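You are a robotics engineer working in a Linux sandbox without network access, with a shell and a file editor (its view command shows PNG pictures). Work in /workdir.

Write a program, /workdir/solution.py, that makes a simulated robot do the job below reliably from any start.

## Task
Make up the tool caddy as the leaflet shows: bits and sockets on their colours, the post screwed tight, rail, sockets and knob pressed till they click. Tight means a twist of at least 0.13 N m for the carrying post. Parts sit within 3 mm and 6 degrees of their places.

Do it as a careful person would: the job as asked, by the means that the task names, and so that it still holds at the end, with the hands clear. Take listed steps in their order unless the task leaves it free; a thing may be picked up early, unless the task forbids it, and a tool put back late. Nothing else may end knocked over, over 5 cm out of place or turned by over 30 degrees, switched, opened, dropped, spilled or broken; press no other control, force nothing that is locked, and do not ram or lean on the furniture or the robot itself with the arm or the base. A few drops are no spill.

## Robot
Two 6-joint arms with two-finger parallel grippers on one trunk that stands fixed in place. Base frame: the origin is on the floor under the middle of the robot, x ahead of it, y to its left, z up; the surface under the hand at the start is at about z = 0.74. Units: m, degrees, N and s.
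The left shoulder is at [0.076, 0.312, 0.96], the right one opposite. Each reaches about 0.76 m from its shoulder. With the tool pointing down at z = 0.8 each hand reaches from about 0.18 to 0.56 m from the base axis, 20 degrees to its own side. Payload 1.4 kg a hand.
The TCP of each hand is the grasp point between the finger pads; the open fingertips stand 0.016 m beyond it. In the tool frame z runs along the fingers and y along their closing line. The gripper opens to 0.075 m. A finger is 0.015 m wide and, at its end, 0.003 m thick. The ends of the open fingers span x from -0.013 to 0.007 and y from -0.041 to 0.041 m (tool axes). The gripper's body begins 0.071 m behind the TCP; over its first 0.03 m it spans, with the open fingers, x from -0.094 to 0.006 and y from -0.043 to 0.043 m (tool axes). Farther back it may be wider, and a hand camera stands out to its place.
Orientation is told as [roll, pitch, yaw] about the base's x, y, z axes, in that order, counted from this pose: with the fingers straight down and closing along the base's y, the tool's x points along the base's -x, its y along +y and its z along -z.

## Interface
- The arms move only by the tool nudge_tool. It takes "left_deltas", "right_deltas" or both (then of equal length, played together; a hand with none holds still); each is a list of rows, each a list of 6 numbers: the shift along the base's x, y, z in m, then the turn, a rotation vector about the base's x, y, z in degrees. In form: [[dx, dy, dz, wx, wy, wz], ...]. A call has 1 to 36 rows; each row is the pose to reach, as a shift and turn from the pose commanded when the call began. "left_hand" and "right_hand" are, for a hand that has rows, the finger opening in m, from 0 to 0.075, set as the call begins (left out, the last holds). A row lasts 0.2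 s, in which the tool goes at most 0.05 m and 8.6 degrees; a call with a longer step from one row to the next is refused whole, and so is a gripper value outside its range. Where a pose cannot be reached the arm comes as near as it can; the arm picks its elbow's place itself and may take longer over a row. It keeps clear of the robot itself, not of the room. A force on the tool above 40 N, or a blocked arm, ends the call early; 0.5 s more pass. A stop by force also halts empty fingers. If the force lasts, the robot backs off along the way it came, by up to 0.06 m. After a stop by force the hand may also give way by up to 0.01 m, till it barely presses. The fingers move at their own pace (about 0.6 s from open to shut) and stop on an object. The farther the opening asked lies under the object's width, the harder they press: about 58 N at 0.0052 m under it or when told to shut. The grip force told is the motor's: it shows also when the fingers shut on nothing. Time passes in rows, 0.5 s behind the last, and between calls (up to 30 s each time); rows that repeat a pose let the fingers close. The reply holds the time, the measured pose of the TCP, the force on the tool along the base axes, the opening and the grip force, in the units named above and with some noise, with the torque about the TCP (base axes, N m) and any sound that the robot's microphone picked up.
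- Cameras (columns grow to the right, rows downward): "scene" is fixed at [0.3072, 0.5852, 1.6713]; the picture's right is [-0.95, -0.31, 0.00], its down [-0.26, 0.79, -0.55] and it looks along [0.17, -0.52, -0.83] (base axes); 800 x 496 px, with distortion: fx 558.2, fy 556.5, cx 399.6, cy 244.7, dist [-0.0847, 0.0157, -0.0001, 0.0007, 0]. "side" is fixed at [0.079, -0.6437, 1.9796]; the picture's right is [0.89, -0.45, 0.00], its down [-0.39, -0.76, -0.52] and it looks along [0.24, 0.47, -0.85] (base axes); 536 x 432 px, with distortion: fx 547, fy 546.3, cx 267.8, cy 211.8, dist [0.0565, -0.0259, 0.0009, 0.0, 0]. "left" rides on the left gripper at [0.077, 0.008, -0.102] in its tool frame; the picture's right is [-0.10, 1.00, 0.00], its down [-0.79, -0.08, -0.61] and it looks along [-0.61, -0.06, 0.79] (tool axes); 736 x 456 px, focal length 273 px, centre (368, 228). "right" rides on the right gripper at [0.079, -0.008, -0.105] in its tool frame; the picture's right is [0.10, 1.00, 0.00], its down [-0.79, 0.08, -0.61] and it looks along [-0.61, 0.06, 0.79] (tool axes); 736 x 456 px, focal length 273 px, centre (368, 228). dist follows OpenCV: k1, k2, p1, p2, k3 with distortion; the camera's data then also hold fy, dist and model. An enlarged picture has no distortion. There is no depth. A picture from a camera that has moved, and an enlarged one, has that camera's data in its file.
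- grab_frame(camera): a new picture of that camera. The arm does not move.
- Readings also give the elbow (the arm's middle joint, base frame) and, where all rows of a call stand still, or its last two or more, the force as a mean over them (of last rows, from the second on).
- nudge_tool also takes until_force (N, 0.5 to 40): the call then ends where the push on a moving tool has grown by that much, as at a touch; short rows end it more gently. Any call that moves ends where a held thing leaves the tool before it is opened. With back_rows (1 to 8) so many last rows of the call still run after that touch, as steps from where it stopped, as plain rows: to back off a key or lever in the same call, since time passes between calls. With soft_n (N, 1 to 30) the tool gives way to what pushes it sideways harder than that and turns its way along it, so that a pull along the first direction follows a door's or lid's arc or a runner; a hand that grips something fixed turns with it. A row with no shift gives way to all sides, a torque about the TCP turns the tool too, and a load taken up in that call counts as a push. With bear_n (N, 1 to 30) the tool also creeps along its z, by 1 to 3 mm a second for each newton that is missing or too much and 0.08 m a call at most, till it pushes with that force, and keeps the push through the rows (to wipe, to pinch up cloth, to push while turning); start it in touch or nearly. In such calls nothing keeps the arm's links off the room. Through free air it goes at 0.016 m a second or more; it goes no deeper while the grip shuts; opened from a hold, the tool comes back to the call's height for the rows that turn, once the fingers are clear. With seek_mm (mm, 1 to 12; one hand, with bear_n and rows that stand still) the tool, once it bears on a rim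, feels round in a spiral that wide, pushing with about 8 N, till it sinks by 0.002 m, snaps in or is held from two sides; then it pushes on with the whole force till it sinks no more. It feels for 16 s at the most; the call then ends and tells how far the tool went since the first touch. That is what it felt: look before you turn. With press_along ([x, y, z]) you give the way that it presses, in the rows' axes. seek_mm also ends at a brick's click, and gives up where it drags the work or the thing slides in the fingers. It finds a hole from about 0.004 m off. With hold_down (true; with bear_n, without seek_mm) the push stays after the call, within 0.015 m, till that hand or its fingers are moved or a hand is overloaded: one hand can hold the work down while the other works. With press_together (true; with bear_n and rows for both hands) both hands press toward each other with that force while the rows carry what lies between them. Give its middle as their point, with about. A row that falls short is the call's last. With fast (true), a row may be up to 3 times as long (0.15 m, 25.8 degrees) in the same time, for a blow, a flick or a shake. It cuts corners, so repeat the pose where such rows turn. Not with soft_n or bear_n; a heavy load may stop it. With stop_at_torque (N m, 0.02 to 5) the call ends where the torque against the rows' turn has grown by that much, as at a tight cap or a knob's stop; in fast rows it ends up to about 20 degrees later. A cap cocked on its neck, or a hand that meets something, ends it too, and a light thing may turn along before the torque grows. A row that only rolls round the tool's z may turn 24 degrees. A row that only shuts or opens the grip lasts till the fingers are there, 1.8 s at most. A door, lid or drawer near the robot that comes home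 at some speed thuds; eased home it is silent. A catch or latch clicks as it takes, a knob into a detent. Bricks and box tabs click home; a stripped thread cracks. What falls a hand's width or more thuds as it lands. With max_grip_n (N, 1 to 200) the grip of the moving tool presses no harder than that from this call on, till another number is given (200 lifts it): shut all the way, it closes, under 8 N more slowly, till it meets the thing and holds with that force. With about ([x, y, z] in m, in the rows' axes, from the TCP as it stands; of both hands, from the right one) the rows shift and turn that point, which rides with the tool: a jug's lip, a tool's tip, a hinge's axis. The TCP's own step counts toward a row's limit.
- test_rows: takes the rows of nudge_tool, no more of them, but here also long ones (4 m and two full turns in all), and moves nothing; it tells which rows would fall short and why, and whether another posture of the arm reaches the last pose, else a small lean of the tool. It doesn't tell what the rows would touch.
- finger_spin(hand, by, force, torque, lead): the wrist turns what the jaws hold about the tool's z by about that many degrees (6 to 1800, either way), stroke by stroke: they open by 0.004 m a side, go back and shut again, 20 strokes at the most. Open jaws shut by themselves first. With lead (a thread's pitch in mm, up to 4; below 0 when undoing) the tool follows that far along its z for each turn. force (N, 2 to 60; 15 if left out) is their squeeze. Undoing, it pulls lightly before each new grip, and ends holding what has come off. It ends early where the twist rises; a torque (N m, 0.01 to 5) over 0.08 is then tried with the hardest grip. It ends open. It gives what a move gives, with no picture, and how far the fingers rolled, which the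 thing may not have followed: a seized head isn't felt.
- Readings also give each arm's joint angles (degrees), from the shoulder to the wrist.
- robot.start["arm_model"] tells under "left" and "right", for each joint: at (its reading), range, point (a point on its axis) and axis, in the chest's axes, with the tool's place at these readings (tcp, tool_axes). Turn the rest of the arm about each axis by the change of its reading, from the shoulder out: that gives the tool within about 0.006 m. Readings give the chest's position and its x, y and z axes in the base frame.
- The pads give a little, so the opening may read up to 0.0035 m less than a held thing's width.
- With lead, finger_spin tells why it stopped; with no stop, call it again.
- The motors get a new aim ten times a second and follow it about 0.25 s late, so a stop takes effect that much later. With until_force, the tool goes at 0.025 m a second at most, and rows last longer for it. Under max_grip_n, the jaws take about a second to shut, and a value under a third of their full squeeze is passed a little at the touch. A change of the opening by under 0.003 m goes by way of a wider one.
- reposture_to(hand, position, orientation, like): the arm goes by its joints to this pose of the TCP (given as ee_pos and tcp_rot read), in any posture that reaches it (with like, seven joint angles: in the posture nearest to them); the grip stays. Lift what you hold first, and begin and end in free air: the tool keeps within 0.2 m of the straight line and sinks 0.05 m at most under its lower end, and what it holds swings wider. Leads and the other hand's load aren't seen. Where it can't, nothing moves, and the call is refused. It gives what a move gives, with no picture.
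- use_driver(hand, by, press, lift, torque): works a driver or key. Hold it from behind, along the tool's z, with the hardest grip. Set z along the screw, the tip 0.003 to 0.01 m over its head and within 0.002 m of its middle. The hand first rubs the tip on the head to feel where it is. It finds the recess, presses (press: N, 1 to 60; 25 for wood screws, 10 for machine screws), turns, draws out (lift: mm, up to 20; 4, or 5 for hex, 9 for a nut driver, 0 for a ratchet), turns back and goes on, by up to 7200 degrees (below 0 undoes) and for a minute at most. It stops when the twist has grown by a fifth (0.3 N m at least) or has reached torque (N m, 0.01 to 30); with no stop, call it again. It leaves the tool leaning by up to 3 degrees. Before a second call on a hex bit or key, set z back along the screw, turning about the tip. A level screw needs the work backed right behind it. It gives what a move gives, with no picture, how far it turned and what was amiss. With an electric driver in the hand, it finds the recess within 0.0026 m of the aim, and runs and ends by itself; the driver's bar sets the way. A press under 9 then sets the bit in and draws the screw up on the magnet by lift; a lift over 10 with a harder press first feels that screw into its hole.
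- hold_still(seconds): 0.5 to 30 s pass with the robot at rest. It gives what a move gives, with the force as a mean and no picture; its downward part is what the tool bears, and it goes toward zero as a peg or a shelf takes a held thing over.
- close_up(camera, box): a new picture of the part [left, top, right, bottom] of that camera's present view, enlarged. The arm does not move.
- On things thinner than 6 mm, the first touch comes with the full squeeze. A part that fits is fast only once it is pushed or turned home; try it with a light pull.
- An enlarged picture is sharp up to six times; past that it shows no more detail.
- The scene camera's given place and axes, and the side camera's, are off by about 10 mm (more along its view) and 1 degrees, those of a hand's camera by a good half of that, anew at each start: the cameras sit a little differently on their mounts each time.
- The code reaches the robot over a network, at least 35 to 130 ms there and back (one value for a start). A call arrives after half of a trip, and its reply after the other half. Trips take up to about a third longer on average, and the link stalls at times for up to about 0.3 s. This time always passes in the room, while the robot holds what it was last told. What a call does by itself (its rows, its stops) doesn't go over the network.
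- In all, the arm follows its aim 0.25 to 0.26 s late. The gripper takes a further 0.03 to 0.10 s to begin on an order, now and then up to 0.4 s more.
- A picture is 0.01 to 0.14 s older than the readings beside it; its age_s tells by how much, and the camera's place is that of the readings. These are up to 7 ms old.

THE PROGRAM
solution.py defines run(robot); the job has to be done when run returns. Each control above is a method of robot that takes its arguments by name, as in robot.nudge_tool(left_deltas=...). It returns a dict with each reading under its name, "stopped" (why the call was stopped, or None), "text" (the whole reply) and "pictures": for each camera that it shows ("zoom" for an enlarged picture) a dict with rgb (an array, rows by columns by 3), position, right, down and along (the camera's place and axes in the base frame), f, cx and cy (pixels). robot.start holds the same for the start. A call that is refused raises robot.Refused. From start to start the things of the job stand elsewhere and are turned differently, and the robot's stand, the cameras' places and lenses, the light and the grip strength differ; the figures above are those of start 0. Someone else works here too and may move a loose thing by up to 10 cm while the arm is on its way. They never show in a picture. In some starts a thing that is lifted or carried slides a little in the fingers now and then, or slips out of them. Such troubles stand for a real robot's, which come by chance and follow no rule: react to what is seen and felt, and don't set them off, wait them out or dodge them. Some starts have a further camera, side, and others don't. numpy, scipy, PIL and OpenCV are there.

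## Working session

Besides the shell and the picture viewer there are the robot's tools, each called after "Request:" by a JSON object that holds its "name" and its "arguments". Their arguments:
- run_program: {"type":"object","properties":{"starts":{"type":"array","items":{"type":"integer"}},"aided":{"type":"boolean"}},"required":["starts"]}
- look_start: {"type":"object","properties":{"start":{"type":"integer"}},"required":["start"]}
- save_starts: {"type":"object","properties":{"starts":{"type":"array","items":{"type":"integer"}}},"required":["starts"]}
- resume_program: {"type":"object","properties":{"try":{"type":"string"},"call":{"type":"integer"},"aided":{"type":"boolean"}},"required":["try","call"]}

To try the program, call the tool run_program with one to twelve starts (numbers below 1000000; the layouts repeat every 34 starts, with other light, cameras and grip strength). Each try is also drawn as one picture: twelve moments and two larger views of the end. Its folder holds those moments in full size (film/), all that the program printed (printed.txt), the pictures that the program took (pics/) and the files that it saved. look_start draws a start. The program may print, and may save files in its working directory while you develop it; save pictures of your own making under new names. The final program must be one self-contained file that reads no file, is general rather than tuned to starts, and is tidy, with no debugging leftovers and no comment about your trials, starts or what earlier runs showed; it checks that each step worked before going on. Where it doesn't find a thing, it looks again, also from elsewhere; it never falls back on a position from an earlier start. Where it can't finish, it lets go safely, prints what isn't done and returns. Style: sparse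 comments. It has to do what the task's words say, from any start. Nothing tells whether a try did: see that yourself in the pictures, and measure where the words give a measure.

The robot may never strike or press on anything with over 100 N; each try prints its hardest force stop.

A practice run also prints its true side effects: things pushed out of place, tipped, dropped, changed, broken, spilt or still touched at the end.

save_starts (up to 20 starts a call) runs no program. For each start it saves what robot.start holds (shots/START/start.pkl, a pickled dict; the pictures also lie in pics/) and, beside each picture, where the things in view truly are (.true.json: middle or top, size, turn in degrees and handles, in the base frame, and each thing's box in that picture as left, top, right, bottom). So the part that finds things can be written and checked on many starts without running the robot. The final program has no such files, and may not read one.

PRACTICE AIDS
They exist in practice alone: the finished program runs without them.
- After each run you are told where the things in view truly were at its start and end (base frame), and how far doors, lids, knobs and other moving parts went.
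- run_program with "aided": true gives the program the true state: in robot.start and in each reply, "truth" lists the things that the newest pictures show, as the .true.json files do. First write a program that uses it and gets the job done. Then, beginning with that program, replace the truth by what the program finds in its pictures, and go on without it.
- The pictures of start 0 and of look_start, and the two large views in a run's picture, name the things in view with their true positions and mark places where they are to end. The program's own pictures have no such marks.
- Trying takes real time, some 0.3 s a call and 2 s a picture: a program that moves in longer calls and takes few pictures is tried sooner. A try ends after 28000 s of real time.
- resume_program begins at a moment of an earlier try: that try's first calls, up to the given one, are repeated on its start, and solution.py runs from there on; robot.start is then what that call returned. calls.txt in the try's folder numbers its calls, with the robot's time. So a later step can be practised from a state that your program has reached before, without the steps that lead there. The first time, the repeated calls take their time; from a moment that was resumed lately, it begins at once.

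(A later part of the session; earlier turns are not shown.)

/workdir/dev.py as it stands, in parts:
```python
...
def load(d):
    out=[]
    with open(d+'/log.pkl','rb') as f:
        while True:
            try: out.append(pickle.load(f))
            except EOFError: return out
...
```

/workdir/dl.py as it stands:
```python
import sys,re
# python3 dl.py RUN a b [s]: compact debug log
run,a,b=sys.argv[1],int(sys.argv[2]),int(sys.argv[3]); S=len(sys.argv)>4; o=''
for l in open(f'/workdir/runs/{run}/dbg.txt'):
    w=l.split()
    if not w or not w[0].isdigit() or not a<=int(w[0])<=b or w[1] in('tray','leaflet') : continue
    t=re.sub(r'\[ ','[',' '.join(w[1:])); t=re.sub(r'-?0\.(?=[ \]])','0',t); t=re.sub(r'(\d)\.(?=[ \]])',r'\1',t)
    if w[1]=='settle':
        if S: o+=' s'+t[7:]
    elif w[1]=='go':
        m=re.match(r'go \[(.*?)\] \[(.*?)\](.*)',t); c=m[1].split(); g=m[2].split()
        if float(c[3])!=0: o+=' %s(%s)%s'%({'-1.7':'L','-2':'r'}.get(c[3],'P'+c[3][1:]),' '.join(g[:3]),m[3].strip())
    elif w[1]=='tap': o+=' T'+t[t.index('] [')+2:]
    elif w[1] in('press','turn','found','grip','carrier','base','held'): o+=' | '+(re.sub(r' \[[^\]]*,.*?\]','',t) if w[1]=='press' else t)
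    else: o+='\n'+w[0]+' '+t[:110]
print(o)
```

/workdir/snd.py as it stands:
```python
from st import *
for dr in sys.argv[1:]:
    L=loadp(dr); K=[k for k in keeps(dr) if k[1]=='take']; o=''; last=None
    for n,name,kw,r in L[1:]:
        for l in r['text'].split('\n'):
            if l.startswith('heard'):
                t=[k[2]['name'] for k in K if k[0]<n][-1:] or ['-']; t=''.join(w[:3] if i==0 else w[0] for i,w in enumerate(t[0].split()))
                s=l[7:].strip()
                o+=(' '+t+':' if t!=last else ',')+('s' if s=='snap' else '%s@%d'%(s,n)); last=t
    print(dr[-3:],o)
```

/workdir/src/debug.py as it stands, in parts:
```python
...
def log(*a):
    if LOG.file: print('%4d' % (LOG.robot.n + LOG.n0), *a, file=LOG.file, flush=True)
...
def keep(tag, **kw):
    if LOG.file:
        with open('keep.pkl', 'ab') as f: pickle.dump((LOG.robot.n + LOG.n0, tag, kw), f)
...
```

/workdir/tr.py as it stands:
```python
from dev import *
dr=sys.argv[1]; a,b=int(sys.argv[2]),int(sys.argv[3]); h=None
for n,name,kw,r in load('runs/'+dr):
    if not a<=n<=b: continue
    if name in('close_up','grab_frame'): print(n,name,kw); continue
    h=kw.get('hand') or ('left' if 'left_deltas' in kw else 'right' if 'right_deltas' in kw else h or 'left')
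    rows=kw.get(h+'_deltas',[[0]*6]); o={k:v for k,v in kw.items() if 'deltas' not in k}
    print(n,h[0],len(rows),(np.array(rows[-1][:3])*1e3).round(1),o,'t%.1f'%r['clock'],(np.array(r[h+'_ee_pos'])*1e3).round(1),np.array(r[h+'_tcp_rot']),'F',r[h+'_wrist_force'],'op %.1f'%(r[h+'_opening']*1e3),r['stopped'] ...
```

```bash
cd /workdir && sed -n 296,320p src/job.py && cat src/vision.py
```

```text
        log('   base %.2f %d' % (found.support, found.count), sh(inv(was) @ found.pose))  #dbg
        if found.support < 0.68:
            self.stale = True
            raise Trouble('the base is not where it was')
        world.move_base(levelled(found.pose, TABLE))
        if np.linalg.norm(put(was, about) - put(found.pose, about)) > 0.012:
            raise Trouble('the base has shifted')
        return found.pose

    def sight_part(self, part, view):
        """Correct a part's pose by a close picture, or mark the part as missing."""
        was = part.pose
        sure, pose = self.world.examine(part, was, [view], 3, 0.4)
        if sure < 0.5:
            sure, pose = max((sure + 0.05, pose), self.world.examine(part, was, [view], 8, 1), key=lambda found: found[0])
        log('   sight %.2f' % sure, sh(inv(was) @ pose))  #dbg
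        if sure < 0.34 - 0.05 * len(part.refuted):
            part.refuted.append(was)
            part.lose(was)
            raise Trouble('it is not where it was')
        part.pose = pose
        if np.linalg.norm(small(inv(was) @ pose) * (1, 1, 1, 0, 0, 0.06 * bool(part.turns))) > 0.009:
            raise Trouble('it has shifted')

    def take(self, thing, step):
import cv2
import numpy as np
from kin import *
from shapes import *
from parts import *
from arm import *


def shade(rgb):
    """Colour as two chroma axes and a weakly weighted brightness."""
    rgb = np.asarray(rgb, np.float32) + 6
    total = np.linalg.norm(rgb, axis=-1)
    r, g, b = np.moveaxis(rgb, -1, 0) / total
    return np.stack([(2 * r - g - b) * 0.41, (g - b) * 0.71, 0.22 * np.log(total)], -1)


SHADES = shade([paint[0] for paint in PAINT.values()])
RANGES = np.array([paint[1] for paint in PAINT.values()], np.float32)
FINGERS, PALM = [Shape(finger_solids(side)) for side in (1, -1)], Shape(palm_solids())


def likeness(rgb, colour):
    """How well each pixel of an array of rows passes for a paint, from 0 to 1."""
    h, s, v = np.moveaxis(cv2.cvtColor(rgb.astype(np.float32), cv2.COLOR_RGB2HSV), -1, 0)
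    h0, h1, s0, s1, v0, v1 = RANGES[colour].T
    off_hue = abs((h - (h0 + h1) / 2 + 180) % 360 - 180) - (h1 - h0) / 2
    miss = (off_hue / (1.5 + 0.1 * (h1 - h0)), np.maximum(s0 - s, s - s1) / 0.05, np.maximum(v0 - v, v - v1) / 12)
    return np.exp(-0.5 * sum(np.maximum(m, 0) ** 2 for m in miss))


def hand_bodies(tool, opening):
    return [(finger, tool @ frame(None, (0, side * opening / 2, 0))) for finger, side in zip(FINGERS, (1, -1))] + [(PALM, tool)]


class View:
    """A hand camera's picture with the posture it was taken in."""

    def __init__(self, picture, arm):
        self.image = cv2.GaussianBlur(np.asarray(picture['rgb'], np.uint8), (0, 0), 0.7)
        self.f, self.centre = picture['f'], np.array([picture['cx'], picture['cy']])
        self.size = np.array(self.image.shape[1::-1])
        self.arm, self.opening = arm, arm.opening
        self.q = solve(arm.hand, camera_pose(picture) @ inv(arm.mount))[0]
        self.place()
        self.clear = np.ones(self.image.shape[:2], np.uint8)
        for shape, pose in self.own:
            for points in shape.solids:
                points = put(inv(self.pose) @ pose, points)
                if points[:, 2].min() > 0.005:
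                    cv2.fillConvexPoly(self.clear, cv2.convexHull(self.project(put(self.pose, points)).astype(np.int32)), 0)
        self.clear = cv2.erode(self.clear, np.ones((9, 9), np.uint8))
        self.blobs = {}

    def place(self):
        self.pose, self.tool = self.arm.camera(self.q), self.arm.true(self.q)
        self.own = hand_bodies(self.tool, self.opening)

    @property
    def eye(self):
        return self.pose[:3, 3]

    def project(self, points):
        p = put(inv(self.pose), points)
        return p[..., :2] / np.maximum(p[..., 2:], 1e-3) * self.f + self.centre

    def rays(self, uv):
        d = np.concatenate([(uv - self.centre) / self.f, np.ones(uv.shape[:-1] + (1,))], -1)
        return d / np.linalg.norm(d, axis=-1, keepdims=True) @ self.pose[:3, :3].T

    def ground(self, uv, z):
        d = self.rays(np.asarray(uv, float))
        return self.eye + d * ((z - self.eye[2]) / np.minimum(d[..., 2], -1e-3))[..., None]

    def shows(self, uv, margin=3):
        return ((uv > margin) & (uv < self.size - margin)).all(-1)

    def sample(self, uv, image=None):
        grid = np.clip(uv - 0.5, -9, 2000).astype(np.float32)
        parts = [cv2.remap(self.image if image is None else image, part[..., 0], part[..., 1], cv2.INTER_LINEAR,
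                           borderMode=cv2.BORDER_REPLICATE) for part in np.array_split(grid, len(grid) // 30000 + 1)]
        return np.concatenate(parts).astype(np.float32)

    def sees(self, uv):
        return self.shows(uv) & (self.sample(uv, self.clear) > 0)

    def spots(self, colour):
        """The middles of the patches of one paint."""
        if colour not in self.blobs:
            mask = (likeness(self.image[::2, ::2], colour) > 0.6) & (self.clear[::2, ::2] > 0)
            _, _, stats, middles = cv2.connectedComponentsWithStats(mask.astype(np.uint8))
            order = 1 + np.argsort(-stats[1:, 4])[:12]
            self.blobs[colour] = 2 * middles[order[stats[order, 4] >= 4]] + 0.5
        return self.blobs[colour]

    def cast(self, bodies, rays):
        depth, colour = np.full(len(rays), np.inf), np.full(len(rays), -1)
        for shape, pose in bodies:
            d, c = shape.cast(put(inv(pose), self.eye), rays @ pose[:3, :3])
            colour = np.where(d < depth, c, colour)
            depth = np.minimum(d, depth)
        return depth, colour


def outline(view, shape, pose, others, count):
    """Points on the edges of a body that the view should show, with the colours on their two sides."""
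    front = shape.planes[:, :3] @ put(inv(pose), view.eye) + shape.planes[:, 3] > 0
    a, b = front[shape.faces[:, 0]], front[shape.faces[:, 1]]
    edges = np.flatnonzero(((a != b) | (a & b & shape.sharp)) & (shape.trust[shape.owner] > 0))
    ends = shape.ends[edges]
    length = np.cumsum(np.linalg.norm(ends[:, 1] - ends[:, 0], axis=1))
    at = (np.arange(6 * count) + 0.5) / (6 * count) * length[-1]
    k = np.searchsorted(length, at)
    way = ends[k, 1] - ends[k, 0]
    way /= np.linalg.norm(way, axis=1)[:, None]
    local = ends[k, 1] - way * (length[k] - at)[:, None]
    points = put(pose, local)
    uv = view.project(points)
    tangent = view.project(put(pose, local + 1e-4 * way)) - uv
    reach = np.linalg.norm(points - view.eye, axis=1)
    scale = view.f / np.maximum(put(inv(view.pose), points)[:, 2], 0.02)
    stretch = np.linalg.norm(tangent, axis=1) + 1e-9
    keep = np.flatnonzero(view.shows(uv, 4) & (stretch > 0.3e-4 * scale))
    keep = keep[np.linspace(0, len(keep) - 1, min(len(keep), 2 * count)).astype(int)]
    normal = (tangent[:, ::-1] * [1, -1] / stretch[:, None])[keep]
    local, uv, reach, scale, edge = local[keep], uv[keep], reach[keep], scale[keep], edges[k[keep]]
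    step = normal * (0.45 * MM * scale)[:, None]
    rays = view.rays(np.concatenate([uv, uv - step, uv + step]))
    depth, colour = (v.reshape(3, -1) for v in view.cast([(shape, pose)], rays))
    hidden = view.cast(list(others) + view.own, rays)[0].reshape(3, -1)
    crease = (a & b)[edge] & (colour[1] == STEEL)
    border = (colour[1] != colour[2]) & ((colour[1:] != MIXED).all(0) | (colour[1:] < 0).any(0))
    seen = (depth[0] > reach - 2.5 * MM) & (hidden.min(0) > reach - 1.5 * MM) & (border | crease)
    trust = shape.trust[shape.owner[edge]] * np.where(colour[1] == colour[2], 0.5, 1)
    return local[seen], uv[seen], normal[seen], scale[seen], colour[1:, seen].T, trust[seen]


def edge_peaks(view, uv, normal, reach, sides):
    """The five likeliest edges across each outline point: offsets in pixels and merits."""
    n = int(np.clip(reach.max(), 4, 60))
    step = np.maximum(reach / n, 0.7)[:, None]
    s = np.arange(-n - 3, n + 4) * step
    line = uv[:, None] + s[..., None] * normal[:, None]
    side = normal[:, None, ::-1] * [1.5, -1.5]
    rgb = (view.sample(line) + view.sample(line + side) + view.sample(line - side)) / 3
    change = rgb[:, 2:] - rgb[:, :-2]
    chroma = change - change.mean(-1, keepdims=True)
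    slope = np.sqrt((change ** 2).mean(-1) + 3 * (chroma ** 2).mean(-1))
    before, here, after = slope[:, 1:-3], slope[:, 2:-2], slope[:, 3:-1]
    tone = shade(rgb)
    agree = np.zeros(here.shape)
    for k, sign in ((0, 1), (1, -1)):
        known = (sides[:, k] >= 0) & (sides[:, k] < STEEL)
        miss = np.linalg.norm(tone - SHADES[sides[:, k]][:, None], axis=-1)
        agree += known[:, None] * sign * (miss[:, 6:] - miss[:, :-6])
    contrast = here / (rgb[:, 3:-3].mean(-1) + 40)
    merit = (here >= before) & (here > after) & (abs(s[:, 3:-3]) <= np.maximum(reach, 3)[:, None])
    merit = merit * contrast ** 2 / (contrast ** 2 + 0.07 ** 2) * (0.6 + 0.4 * np.tanh(agree / 0.1) - 0.15 * (agree < -0.03))
    offset = s[:, 3:-3] + step * 0.5 * (before - after) / np.minimum(before - 2 * here + after, -1e-6)
    best = np.argsort(-merit, axis=1)[:, :5]
    return np.take_along_axis(offset, best, 1), np.take_along_axis(merit, best, 1)


def measure(views, shape, pose, pivot, spread, others, count):
    """Edge evidence from all views, linear in a shift and turn of the body about its pivot."""
    found = []
    for view in views:
        local, uv, normal, scale, sides, trust = outline(view, shape, pose, others, count)
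        if len(uv) < 4:
            continue
        moved = put(pose @ pivot @ NUDGES @ inv(pivot), local)
        J = ((view.project(moved) - uv) * normal).sum(-1).T / 1e-5
        slop = (0.22 if len(views) == 1 else 0.6) * MM * scale
        reach = 2.5 * np.linalg.norm(J * spread, axis=1) + 2 * slop + 1
        offset, merit = edge_peaks(view, uv, normal, reach, sides)
        found.append((J, offset, merit, trust, np.hypot(slop, 0.5 if len(views) == 1 else 0.9)))
    return [np.concatenate(part) for part in zip(*found)]


NUDGES = np.array([twist(v) for v in np.eye(6) * 1e-5])
DRAWS = np.random.default_rng(0).normal(size=(24, 6))
DRAWS[0] = 0


def settle_pose(evidence, spread, drift, starts, doubt, share):
    """From several starts, the shift that puts most outline points on edges; also its weight and support."""
    J, offset, merit, trust, noise = evidence
    steps, swing = DRAWS[:starts] * doubt, np.linalg.norm(J * doubt, axis=1)
    products = (J[:, :, None] * J[:, None]).reshape(len(J), 36)
    for heat in (0.7, 0.5, 0.35, 0.25, 0.16, 0.1, 0.05, 0, 0):
        width = np.hypot(noise, heat * swing)
        miss = offset.T[:, None] - steps @ J.T
        appeal = merit.T[:, None] / (1 + (miss / width) ** 2) ** 2
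        total = appeal.sum(0)
        w = total / (total + 0.3) * trust / width ** 2 * share
        weight = (w @ products).reshape(-1, 6, 6)
        pull = (w * (appeal * miss).sum(0) / (total + 1e-9)) @ J - (drift + steps) / spread ** 2
        steps = steps + np.linalg.solve(weight + np.diag(spread ** -2.0), pull[..., None])[..., 0]
    near = np.minimum(merit.T[:, None] / 0.4, 1) / (1 + ((offset.T[:, None] - steps @ J.T) / (1.8 * noise)) ** 4)
    support = near.max(0) @ trust / trust.sum()
    best = (support - 0.004 * (((drift + steps) / spread) ** 2).sum(1)).argmax()
    return steps[best], weight[best], support[best]


class Fit:
    def __init__(self, pose, support=0.0, count=0, weight=np.zeros((6, 6))):
        self.pose, self.support, self.count, self.weight = pose, support, count, weight


def fit(views, shape, pose, spread, others=(), pivot=None, count=140):
    """Fit a body's pose to the edges in the views; spread is the doubt in mm and degrees along its own axes."""
    spread = np.maximum(spread, 0.01) * np.array([MM] * 3 + [np.pi / 180] * 3)
    pivot = frame(None, shape.middle if pivot is None else pivot)
    drift = np.zeros(6)
    for part, starts, points in ((1.0, 24, count * 2 // 3), (0.4, 12, count * 2 // 3), (0.08, 1, count)):
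        evidence = measure(views, shape, pose, pivot, spread * part, others, points)
        if not evidence or len(evidence[0]) < 12:
            return Fit(pose)
        share = min(1.0, 80 * len(views) / len(evidence[0]))
        step, weight, support = settle_pose(evidence, spread, drift, starts, spread * part, share)
        drift += step
        pose = pose @ pivot @ twist(step) @ inv(pivot)
    return Fit(pose, support, len(evidence[0]), weight)


def colour_score(views, shape, poses):
    """For each pose, how well the body's paints agree with the views."""
    points, normals, colours = shape.patches()
    world, facing = put(poses, points), normals @ np.swapaxes(poses[:, :3, :3], 1, 2)
    hits, seen = np.zeros((2,) + world.shape[:2], np.float32)
    for view in views:
        k = np.flatnonzero(view.shows(view.project(put(poses, shape.middle[None])[:, 0]), -300 * shape.radius / 0.1))
        if len(k):
            uv, to_eye = view.project(world[k]), view.eye - world[k]
            slant = (facing[k] * to_eye).sum(-1) / np.linalg.norm(to_eye, axis=-1)
            weight = view.sees(uv) * np.clip(2.5 * slant - 0.4, 0, 1)
            hits[k] += weight * likeness(view.sample(uv), colours)
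            seen[k] += weight
    groups = (colours[:, None] == np.unique(colours)).astype(np.float32)
    hits, seen = hits @ groups, seen @ groups
    return np.exp(np.log((hits + 0.3) / (seen + 1) + 0.05).mean(1)) - 0.05


def edge_score(views, profile, poses):
    """For each pose of a turned body, how well its flanks lie on edges."""
    heights, radii = np.array(profile).T * MM
    hits, seen = np.zeros((2, len(poses)), np.float32)
    for view in views:
        k = np.flatnonzero(view.shows(view.project(poses[:, :3, 3] + poses[:, :3, 2] * heights.mean()), -10))
        if not len(k):
            continue
        tone = np.log(view.image.astype(np.float32) + 25)
        gx, gy = (cv2.Sobel(tone, cv2.CV_32F, *d) / 8 for d in ((1, 0), (0, 1)))
        field = np.dstack([(gx * gx - gy * gy).sum(-1), 2 * (gx * gy).sum(-1)])
        field = cv2.GaussianBlur(field / (np.linalg.norm(field, axis=-1, keepdims=True) + 6e-4), (0, 0), view.f / 220)
        axis, foot = poses[k, :3, 2], poses[k, :3, 3]
        across = np.cross(axis, view.eye - foot)
        slant = np.linalg.norm(across, axis=1)
        across /= slant[:, None]
        worth = np.clip(4 * slant / np.linalg.norm(view.eye - foot, axis=1) - 1, 0, 1)[:, None]
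        flanks = []
        for side in (1, -1):
            uv = view.project(foot[:, None] + axis[:, None] * heights[:, None] + side * across[:, None] * radii[:, None])
            angle = 2 * np.arctan2(*(uv[:, -1] - uv[:, 0]).T[::-1])[:, None]
            f, weight = view.sample(uv, field), view.sees(uv) * worth
            flanks.append((weight * np.clip(-f[..., 0] * np.cos(angle) - f[..., 1] * np.sin(angle), 0, 0.5)).sum(1))
            seen[k] += weight.sum(1)
        hits[k] += 4 * np.sqrt(flanks[0] * flanks[1])
    return hits / (seen + 1.5 * len(heights))
```

```bash
cd /workdir && W=260 bash d2.sh 032_start119 560 800 | head -90; cat d2.sh; cat t15.py; cat st.py
```

```text
 | held 0.91 250 [-0.2 0.3 -1.2 0 -0.1 0 ]  L(2.8 -4.9 9.3) P4(-1.5 0.5 -0.1) 
570 seated holder 0.70 [-1.1 0.8 1.6 -0.3 0.1 0 ]
570 take red bit left -0.8 final tilt 0 [0.434 0.259 0.744]
574 sight 0.58 [0.4 0.4 0.2 0 0 0 ] | grip 8.3 of 9.3 [1.2 0.2 1.6 0 0.1 0.2] | held 0.87 74 [1.3 0.2 -0.5 -0.1 -1.8 0 ] | base first 0.65 | base 0.67 127 [0.6 1.3 -0.2 -0.1 0.1 0.1]
584 TROUBLE red bit the base is not where it was | base first 0.80 | base first 0.74
610 find base 0.94 [0.3 2 -0.6 -0.1 0 0.5]
624 seated red bit 0.54 [-0.3 0.7 1.1 0.1 -0.1 0 ]
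624 take orange bit left -1.6 final tilt 0 [0.48 0.295 0.744]
628 sight 0.67 [1.4 1.5 0.3 0 0 0 ] | grip 8.2 of 9.3 [0.7 0.6 0.6 0 0.3 -0.1] | held 0.92 75 [0.6 0.2 0.1 0.1 -0.2 0 ]  | carrier 0.89 134 [-0.8 0.6 0.8 0 0 -0.1] L(1 -0.5 11.7) P3(0.8 -1 -1.1) 
649 seated orange bit 0.53 [-0.7 0.4 2.9 0.1 0 0 ]
649 take yellow bit left -1.7 final tilt 8 [0.435 0.367 0.744]
653 sight 0.63 [1.5 1.2 0.4 0 0 0 ] | grip 8.2 of 9.3 [0.2 -0.9 0.7 0 0 0 ] | held 0.83 100 [0.2 0.2 0.2 0.1 -0.2 0 ] | base first 0.75 | base 0.78 176 [0.8 1.7 0 -0.2 0 0.3] | carrier 0.86 193 [-0.7 0.2 0.4 0 0 0 ] L(-0.2 -1 13.2) P2.2(0.1 -1.1 7.6) P3(-0.2 -
674 seated yellow bit 0.55 [-0.9 0.3 1.6 0.1 -0.1 0 ]
674 take green bit left -1.7 final tilt 8 [0.48 0.331 0.744]
678 sight 0.61 [0.8 1.8 0 0 0 0 ] | grip 8.1 of 9.3 [-0.4 -0.5 1.3 0 -0.3 -0.1] | held 0.92 101 [0.8 0.4 0.1 0.1 0 0 ]  | carrier 0.79 161 [-0.8 0.5 0.5 0 0 0 ] L(0.1 0.5 15.1) r(0 -0.8 14.6) r(0.6 -1 11.7) P3(0.6 -1.3 0) | base 0.88 179 [0.7 -0.2 0.6 -0.3 0.1
698 seated green bit 0.59 [-0.2 -0.5 1.1 -0.1 0.1 0 ]
698 take blue bit left -1.9 final tilt 8 [0.48 0.259 0.744]
702 sight 0.68 [1.3 2.7 0.2 0 0 0 ] | grip 8.2 of 9.3 [0.1 0.3 0.5 0.2 0.2 -0.1] | held 0.95 100 [0.8 0.3 0 0.1 -0.1 0 ]  | carrier 0.83 149 [-0.8 -0.4 0.4 0 0 -0.2] L(-0.4 -0.9 14.6) r(0.7 0.9 10.8) P3(0.8 0.5 0.8) 
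721 seated blue bit 0.56 [-0.3 -0.2 0.9 0.1 0 0 ]
721 take purple bit left -1.9 final tilt 16 [0.435 0.331 0.744]
725 sight 0.69 [1.2 3.3 0.2 0 0 0 ] | grip 8.2 of 9.3 [1.9 0.8 0.9 0 -0.1 -0.2] | held 0.94 114 [0.2 0.3 0 0 0.3 0 ]  | carrier 0.87 174 [-0.7 -0.3 0.4 0 0 -0.2] L(0.7 0.3 10.1) P3(0.7 0.6 -0.6) 
746 seated purple bit 0.64 [0.2 0 0.8 0 0 0 ]
746 take white bit left -2.3 final tilt 23 [0.48 0.367 0.744]
750 sight 0.67 [1.1 5 0.5 0 0 0 ] | grip 8.1 of 9.3 [1 0.1 1.5 0.1 -0.1 0 ] | held 0.88 132 [1 0.4 0.1 0.2 -0.2 0 ]  | carrier 0.91 226 [-0.8 0 0.4 0 0 0 ] L(0.5 0.2 10) P3(0.8 0.6 0.6) 
770 seated white bit 0.43 [-0.6 0.5 1.6 0 0 0 ]
770 take black bit left -2.5 final tilt 23 [0.435 0.295 0.744]
774 sight 0.60 [0.3 3.5 -0.2 0 0 0 ] | grip 8.1 of 9.3 [0.1 0.1 0.4 0.1 -0.1 0.2] | held first 0.76 | held 0.76 139 [0.3 0.1 0.2 0 0.5 0 ]  | carrier 0.90 225 [-0.8 0.4 0.5 0 0 0.2] L(-1.1 0.7 16.6) r(-1 -0.1 16.5) r(1.1 -1.2 12.8) P3(1.1 -1.2 0.1) 
796 seated black bit 0.60 [1.1 0.6 0.6 0 0 0 ]
# d2.sh RUN a b : filtered log
python3 dl.py $1 ${2:-60} ${3:-9999} | grep -v '^[0-9]* \(bits\|sightings\|==\|block\|strays\)' | sed 's/| found [^|]*//g; s/| base \(0.9\|1.0\)[^]]*\]//g' | cut -c1-${W:-480}
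from bench import *
for dr in sys.argv[1:]:
    f=max(glob.glob(dr+'/ck_*.pkl'),key=lambda f:int(f.split('_')[-1][:-4]))
    J=offjob(f); W,arms=J.world,J.arms
    print(W.base.pose[:2,3],[ (t.name,t.pose[:2,3].round(3),round(np.degrees(yaw_of(t.pose)))) for t in W.trays])
    print(plan_drag(W,arms))
    W.post.pose=W.base.pose@W.post.seat; W.post.fitted=True
    print(plan_screw(W,arms), [np.hypot(W.post.pose[0,3]-.06,W.post.pose[1,3]-y) for y in (.3,-.3)])
# state at a picture
from ov import *
import pickle, world as wm
def keeps(dr):
    out=[]
    with open(dr+'/keep.pkl','rb') as f:
        while 1:
            try: out.append(pickle.load(f))
            except EOFError: return out
_c={}
def state(run,n):
    dr='runs/'+run
    if dr not in _c: _c.clear(); _c[dr]=loadp(dr),keeps(dr)
    L,K=_c[dr]; n=[e[0] for e in L[1:] if e[0]>=n and 'path' in e[3]][0]
    ck=max([f for f in glob.glob(dr+'/ck_*.pkl') if int(f.split('_')[-1][:-4])<=n],key=lambda f:int(f.split('_')[-1][:-4])); J=offjob(ck)
    S=[k for k in K if k[1]=='state' and k[0]<n][-1][2]
    for t,p in zip(J.world.things,S['poses']): t.pose=p
    for a,e in zip(J.arms,S['errors']): a.errors=e
    here={k[1]:k[2] for k in K if k[0]==n}
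    if 'take' in here: [t for t in J.world.things if t.name==here['take']['name']][0].pose=here['take']['pose']
    if 'held' in here: [t for t in J.world.things if t.name==here['held']['name']][0].held=True
    return J,getview(J,L,n),here
def named(J,name): return [t for t in J.world.things if t.name==name][0]
```

```bash
cd /workdir && python3 snd.py runs/032_start119; W=700 bash d2.sh 032_start119 330 420 | head -30; grep -h "heard" runs/03[12]*/calls.txt 2>/dev/null | head -5; python3 - <<'E'
import pickle,glob,collections
c=collections.Counter()
for d in sorted(glob.glob('/workdir/runs/03[0-2]*')):
    try: f=open(d+'/log.pkl','rb')
    except: continue
    while 1:
        try: e=pickle.load(f)
        except EOFError: break
        for l in e[3].get('text','').split('\n'):
            if l.startswith('heard'): c[l]+=1
print(c)
E
```

```text
119  kno:s rai:s reds:s,pop@379 oras:s yels:s gres:s blus:s purs:s
 | grip 7.8 of 8.8 [0.8 0.7 1.7 -0.3 0 -0.3] | held first 0.76 | held 0.76 167 [0 0.1 -0.2 -0.1 0.3 0.4]  L(-0.9 -0.7 2.8) P4(-1.1 -0.3 0)CLICK 
349 seated rail 0.56 [0.2 0.4 1.9 0 0 -0.1]
349 take red socket right -4.6 final tilt 47 [0.717 -0.288 0.742]
353 sight 0.65 [-0.5 0.3 -2.2 0 0 0 ] | grip 15.5 of 17.0 [-4.8 -0.7 -2 -0.1 -0.4 0 ] | held 0.88 211 [3.3 0.3 0.4 0.2 -0.2 0 ]  | carrier 0.63 166 [0 -1.4 0.6 0 0 -0.1] L(-0.1 -1.9 8.1) r(-0.4 -2.4 6.8) P2.2(-0.4 -2.5 5.5) P4(-0.4 -1.7 4) P8(-1.1 -1.6 -1)CLICK 
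382 seated red socket 0.67 [0.9 -0.1 1.8 0.1 0.1 0 ]
382 take orange socket right -0.9 final tilt 0 [0.468 -0.427 0.744]
386 sight 0.67 [0.1 -0.2 -0.3 0 0 0 ] | grip 16.7 of 18.0 [0.2 -1.4 -0.3 0.1 0 0 ] | held first 0.80 | held 0.91 164 [2 0.3 -4.9 0.1 1.7 0 ]  | carrier 0.92 109 [0 -0.2 -0.4 0 0 -0.2] L(-0.5 0.6 6.5) P2.2(-0.3 -0.1 4.1)CLICK P4(-0.2 0 3.5)CLICK | base 0.87 198 [-1.8 0.2 1.9 0 0.2 0.2]
408 seated orange socket 0.60 [0.1 0 4.5 -0.1 -0.2 0 ]
408 take yellow socket right -5.0 final tilt 47 [0.653 -0.075 0.741]
412 sight 0.71 [-0.7 -1.2 -1 0 0 0 ] | grip 17.6 of 19.2 [0.6 -0.8 0.1 0.1 0.1 0.2]
Counter({'heard: snap': 80, 'heard: thud': 1, 'heard: pop': 1})
```

```bash
cd /workdir && python3 tr.py 032_start119 370 408 | cut -c1-250; python3 - <<'E'
import pickle,glob,numpy as np
# height at click for every snap part
rows=[]
for d in sorted(glob.glob('/workdir/runs/03[0-2]*')):
    try: f=open(d+'/keep.pkl','rb')
    except: continue
    name=None;prev=False
    while 1:
        try: n,tag,kw=pickle.load(f)
        except EOFError: break
        if tag=='goal': name=kw['name']; prev=False
        if tag=='go':
            if kw['click'] and not prev: rows.append((name.split()[-1],round(kw['at'][2],1),round(-kw['stroke'][8])))
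            prev=kw['click']
for k in ('knob','rail','socket'): print(k,sorted((float(r[1]),r[2]) for r in rows if r[0]==k))
E
```

```text
370 close_up {'camera': 'right', 'box': [108, 0, 628, 322]}
371 r 2 [-0.3 -6.7 -9. ] {} t650.5 [339.1  49.5 809.1] [  1.8 -47.2  97.1] F [-3.0, -2.5, 0.4] op 15.4 
372 r 1 [ 2.8 -0.9  1.6] {} t651.2 [341.4  48.1 809.4] [  1.6 -47.3  96.9] F [2.2, 2.0, -1.8] op 15.4 
373 r 1 [1.  0.2 1.4] {} t652.0 [342.8  46.8 809.9] [  2.2 -47.1  96.2] F [-1.5, -0.1, -0.3] op 15.4 
374 r 6 [ -3.5  -4.3 -17.5] {} t653.8 [344.4  48.6 801.1] [  1.1 -47.4  97.1] F [-1.0, 0.1, 0.3] op 15.4 
375 r 10 [-0.7 -0.9 -2.3] {} t656.4 [345.   48.4 799.8] [  1.4 -47.3  96.7] F [-1.2, 0.0, 1.1] op 15.4 
376 r 2 [ 1.8  0.1 -4.8] {} t657.3 [345.2  48.4 798.5] [  1.6 -47.4  96.6] F [-2.2, -0.6, 3.1] op 15.4 
377 r 3 [-3.9 -5.3 -9.5] {} t658.5 [344.5  48.4 797. ] [  2.1 -47.2  96.4] F [-1.3, -1.2, 4.1] op 15.4 
378 r 5 [ -9.1 -12.  -15.6] {} t660.1 [344.5  47.7 792. ] [  2.1 -47.2  96.4] F [-1.2, 0.6, 5.7] op 15.4  heard: snap
379 r 4 [14.4 22.7 29.4] {} t661.4 [345.1  48.1 793.3] [  2.  -47.5  96.6] F [-1.8, -1.1, 0.5] op 15.4  heard: pop
380 r 1 [0. 0. 0.] {'right_hand': 0.025} t662.4 [345.   48.1 793.4] [  2.  -47.5  96.6] F [-1.4, 0.1, -0.6] op 24.6 
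381 r 4 [ 0.1 -0.4 50.4] {} t663.8 [342.3  47.3 839.3] [  2.7 -47.2  96.3] F [1.0, -0.1, -1.5] op 24.6 
382 close_up {'camera': 'right', 'box': [108, 0, 628, 322]}
383 r 4 [-0.  -0.7 84.4] {} t666.7 [345.8  46.2 923.8] [  2.6 -47.2  96.2] F [-2.9, -1.7, -0.8] op 24.6 
384 r 11 [ 139.6 -469.8   -0.8] {'fast': True, 'right_hand': 0.034} t669.5 [ 487.  -424.4  925.8] [-1.7 -1.4 -1.8] F [-6.4, 1.7, -1.2] op 33.5 
385 r 6 [  -2.7    0.3 -104.4] {} t671.3 [ 485.5 -422.   826.3] [-1.7 -0.9 -2. ] F [0.3, -0.4, 2.1] op 33.5 
386 close_up {'camera': 'right', 'box': [272, 104, 471, 227]}
387 r 3 [ -3.9  -1.2 -30.2] {} t672.6 [ 478.2 -422.5  796. ] [-1.6  0.2 -2.4] F [-0.7, 0.2, 0.4] op 33.5 
388 r 1 [ 2.8 -0.5  0.1] {} t673.4 [ 479.3 -423.   793.1] [-1.6  0.6 -2.3] F [-1.3, 0.4, 0.3] op 33.5 
389 r 1 [ 1.9 -0.1  2.4] {} t674.1 [ 481.3 -422.2  794.8] [-1.8  0.3 -2.2] F [0.4, 0.1, -0.5] op 33.5 
390 r 2 [  0.4  -1.  -11.7] {} t675.1 [ 483.9 -424.4  784.7] [-1.8 -0.6 -2.3] F [0.8, -0.6, 0.3] op 33.5 
391 r 1 [-1.8  0.9 -1.3] {} t675.9 [ 481.9 -422.1  781.8] [-1.7  0.3 -2.4] F [4.2, -2.1, -0.6] op 33.5 
392 r 1 [-0.2 -0.9  1. ] {} t676.6 [ 479.4 -423.8  779.7] [-1.9  0.4 -2.5] F [4.8, -1.0, -1.5] op 33.5 
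393 r 2 [ 2.3  0.5 -8.7] {} t677.6 [ 483.6 -424.1  776.7] [-1.8 -0.6 -2.3] F [0.7, 0.3, 1.2] op 33.5 
394 r 2 [-1.5  0.7 -4.5] {} t678.6 [ 481.2 -424.1  771.4] [-2.  -0.2 -2.3] F [-2.1, 0.4, 0.4] op 33.5 
395 r 1 [0. 0. 0.] {'right_hand': 0.0} t679.6 [ 481.5 -424.6  771.3] [-1.8  0.  -2.3] F [1.1, 1.2, 0.6] op 16.7 
396 r 7 [ 14.9  -3.3 162.8] {} t681.8 [ 495.8 -426.5  931.8] [-2.7 -3.7 -2.1] F [1.8, -0.5, 0.0] op 16.7 
397 r 24 [-119.6  463.1    4.6] {} t687.2 [374.7  37.1 933.6] [  0.3   0.7 147.3] F [1.1, 1.5, 0.3] op 16.7 
398 r 7 [   0.     1.5 -113.8] {} t689.1 [376.2  40.  824.5] [ -0.5   0.8 147.4] F [0.9, 0.4, 0.0] op 16.7 
399 close_up {'camera': 'right', 'box': [108, 0, 628, 322]}
400 r 2 [ 4.6 -5.2 -4.4] {} t692.9 [380.6  33.5 818.4] [ -0.1  -0.4 147.9] F [-1.3, -2.0, 0.2] op 16.7 
401 r 1 [0.2 1.1 1.3] {} t693.7 [381.3  35.  820.5] [ -0.2  -0.9 147.9] F [1.2, 3.1, -0.2] op 16.7 
402 r 5 [ -2.8  -2.5 -17.3] {} t695.3 [381.   34.2 808.5] [ -0.4  -1.1 148. ] F [-0.2, -0.5, 0.7] op 16.7 
403 r 3 [-1.5 -1.1 -6.7] {} t696.4 [381.   34.8 806.1] [ -0.8  -1.  148. ] F [0.8, 1.6, 4.0] op 16.7  heard: snap
404 r 3 [-3.3 -1.9 -8.2] {} t697.6 [380.9  34.6 805.5] [ -0.8  -1.2 148. ] F [0.8, 0.9, 5.9] op 16.7 
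405 r 3 [ 6.9  7.1 18.7] {} t698.8 [381.3  34.1 806. ] [ -0.5  -1.2 148. ] F [-2.7, -2.4, -1.0] op 16.7 
406 r 1 [0. 0. 0.] {'right_hand': 0.026000000000000002} t699.7 [380.7  35.2 806.1] [ -0.7  -1.1 148.1] F [-1.0, -0.1, 0.6] op 26.6 
407 r 4 [ 0.  -0.6 50.2] {} t701.1 [379.2  33.1 851.1] [  0.   -1.2 148.2] F [-0.8, -2.3, -0.8] op 26.6 
408 close_up {'camera': 'right', 'box': [108, 0, 628, 322]}
knob [(-2.1, 4), (-2.1, 8), (-2.0, 8), (-1.7, 8), (-1.6, 4), (-1.6, 8), (-1.4, 4), (-0.8, 4), (-0.7, 4), (-0.6, 4)]
rail [(-1.8, 8), (-1.6, 4), (-1.1, 4), (-1.1, 8), (-0.9, 4), (-0.4, 4), (-0.3, 4), (-0.0, 4), (0.3, 4), (0.7, 2)]
socket [(-2.9, 8), (-2.6, 8), (-2.2, 8), (-2.2, 8), (-2.2, 8), (-2.2, 8), (-1.9, 8), (-1.9, 8), (-1.8, 8), (-1.8, 8), (-1.8, 12), (-1.7, 8), (-1.7, 8), (-1.6, 8), (-1.6, 8), (-1.5, 8), (-1.5, 8), (-1.5, 8), (-1.5, 8), (-1.4, 8), (-1.3, 8), (-1.2, 8), (-1.2, 8), (-1.2, 8), (-1.2, 8), (-1.2, 8), (-1.1, 8), (-1.0, 8), (-0.9, 8), (-0.9, 8), (-0.9, 8), (-0.9, 8), (-0.9, 8), (-0.9, 8), (-0.8, 8), (-0.8, 8), (-0.8, 8), (-0.8, 8), (-0.7, 8), (-0.7, 8), (-0.7, 8), (-0.7, 8), (-0.6, 8), (-0.6, 8), (-0.5, 8), (-0.5, 8), (-0.4, 8), (-0.4, 8), (-0.4, 8), (-0.4, 8), (-0.2, 8), (-0.2, 8), (-0.2, 8), (0.0, 8), (0.2, 8), (0.2, 8), (0.8, 8), (1.3, 8), (1.7, 8), (4.1, 2)]
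```

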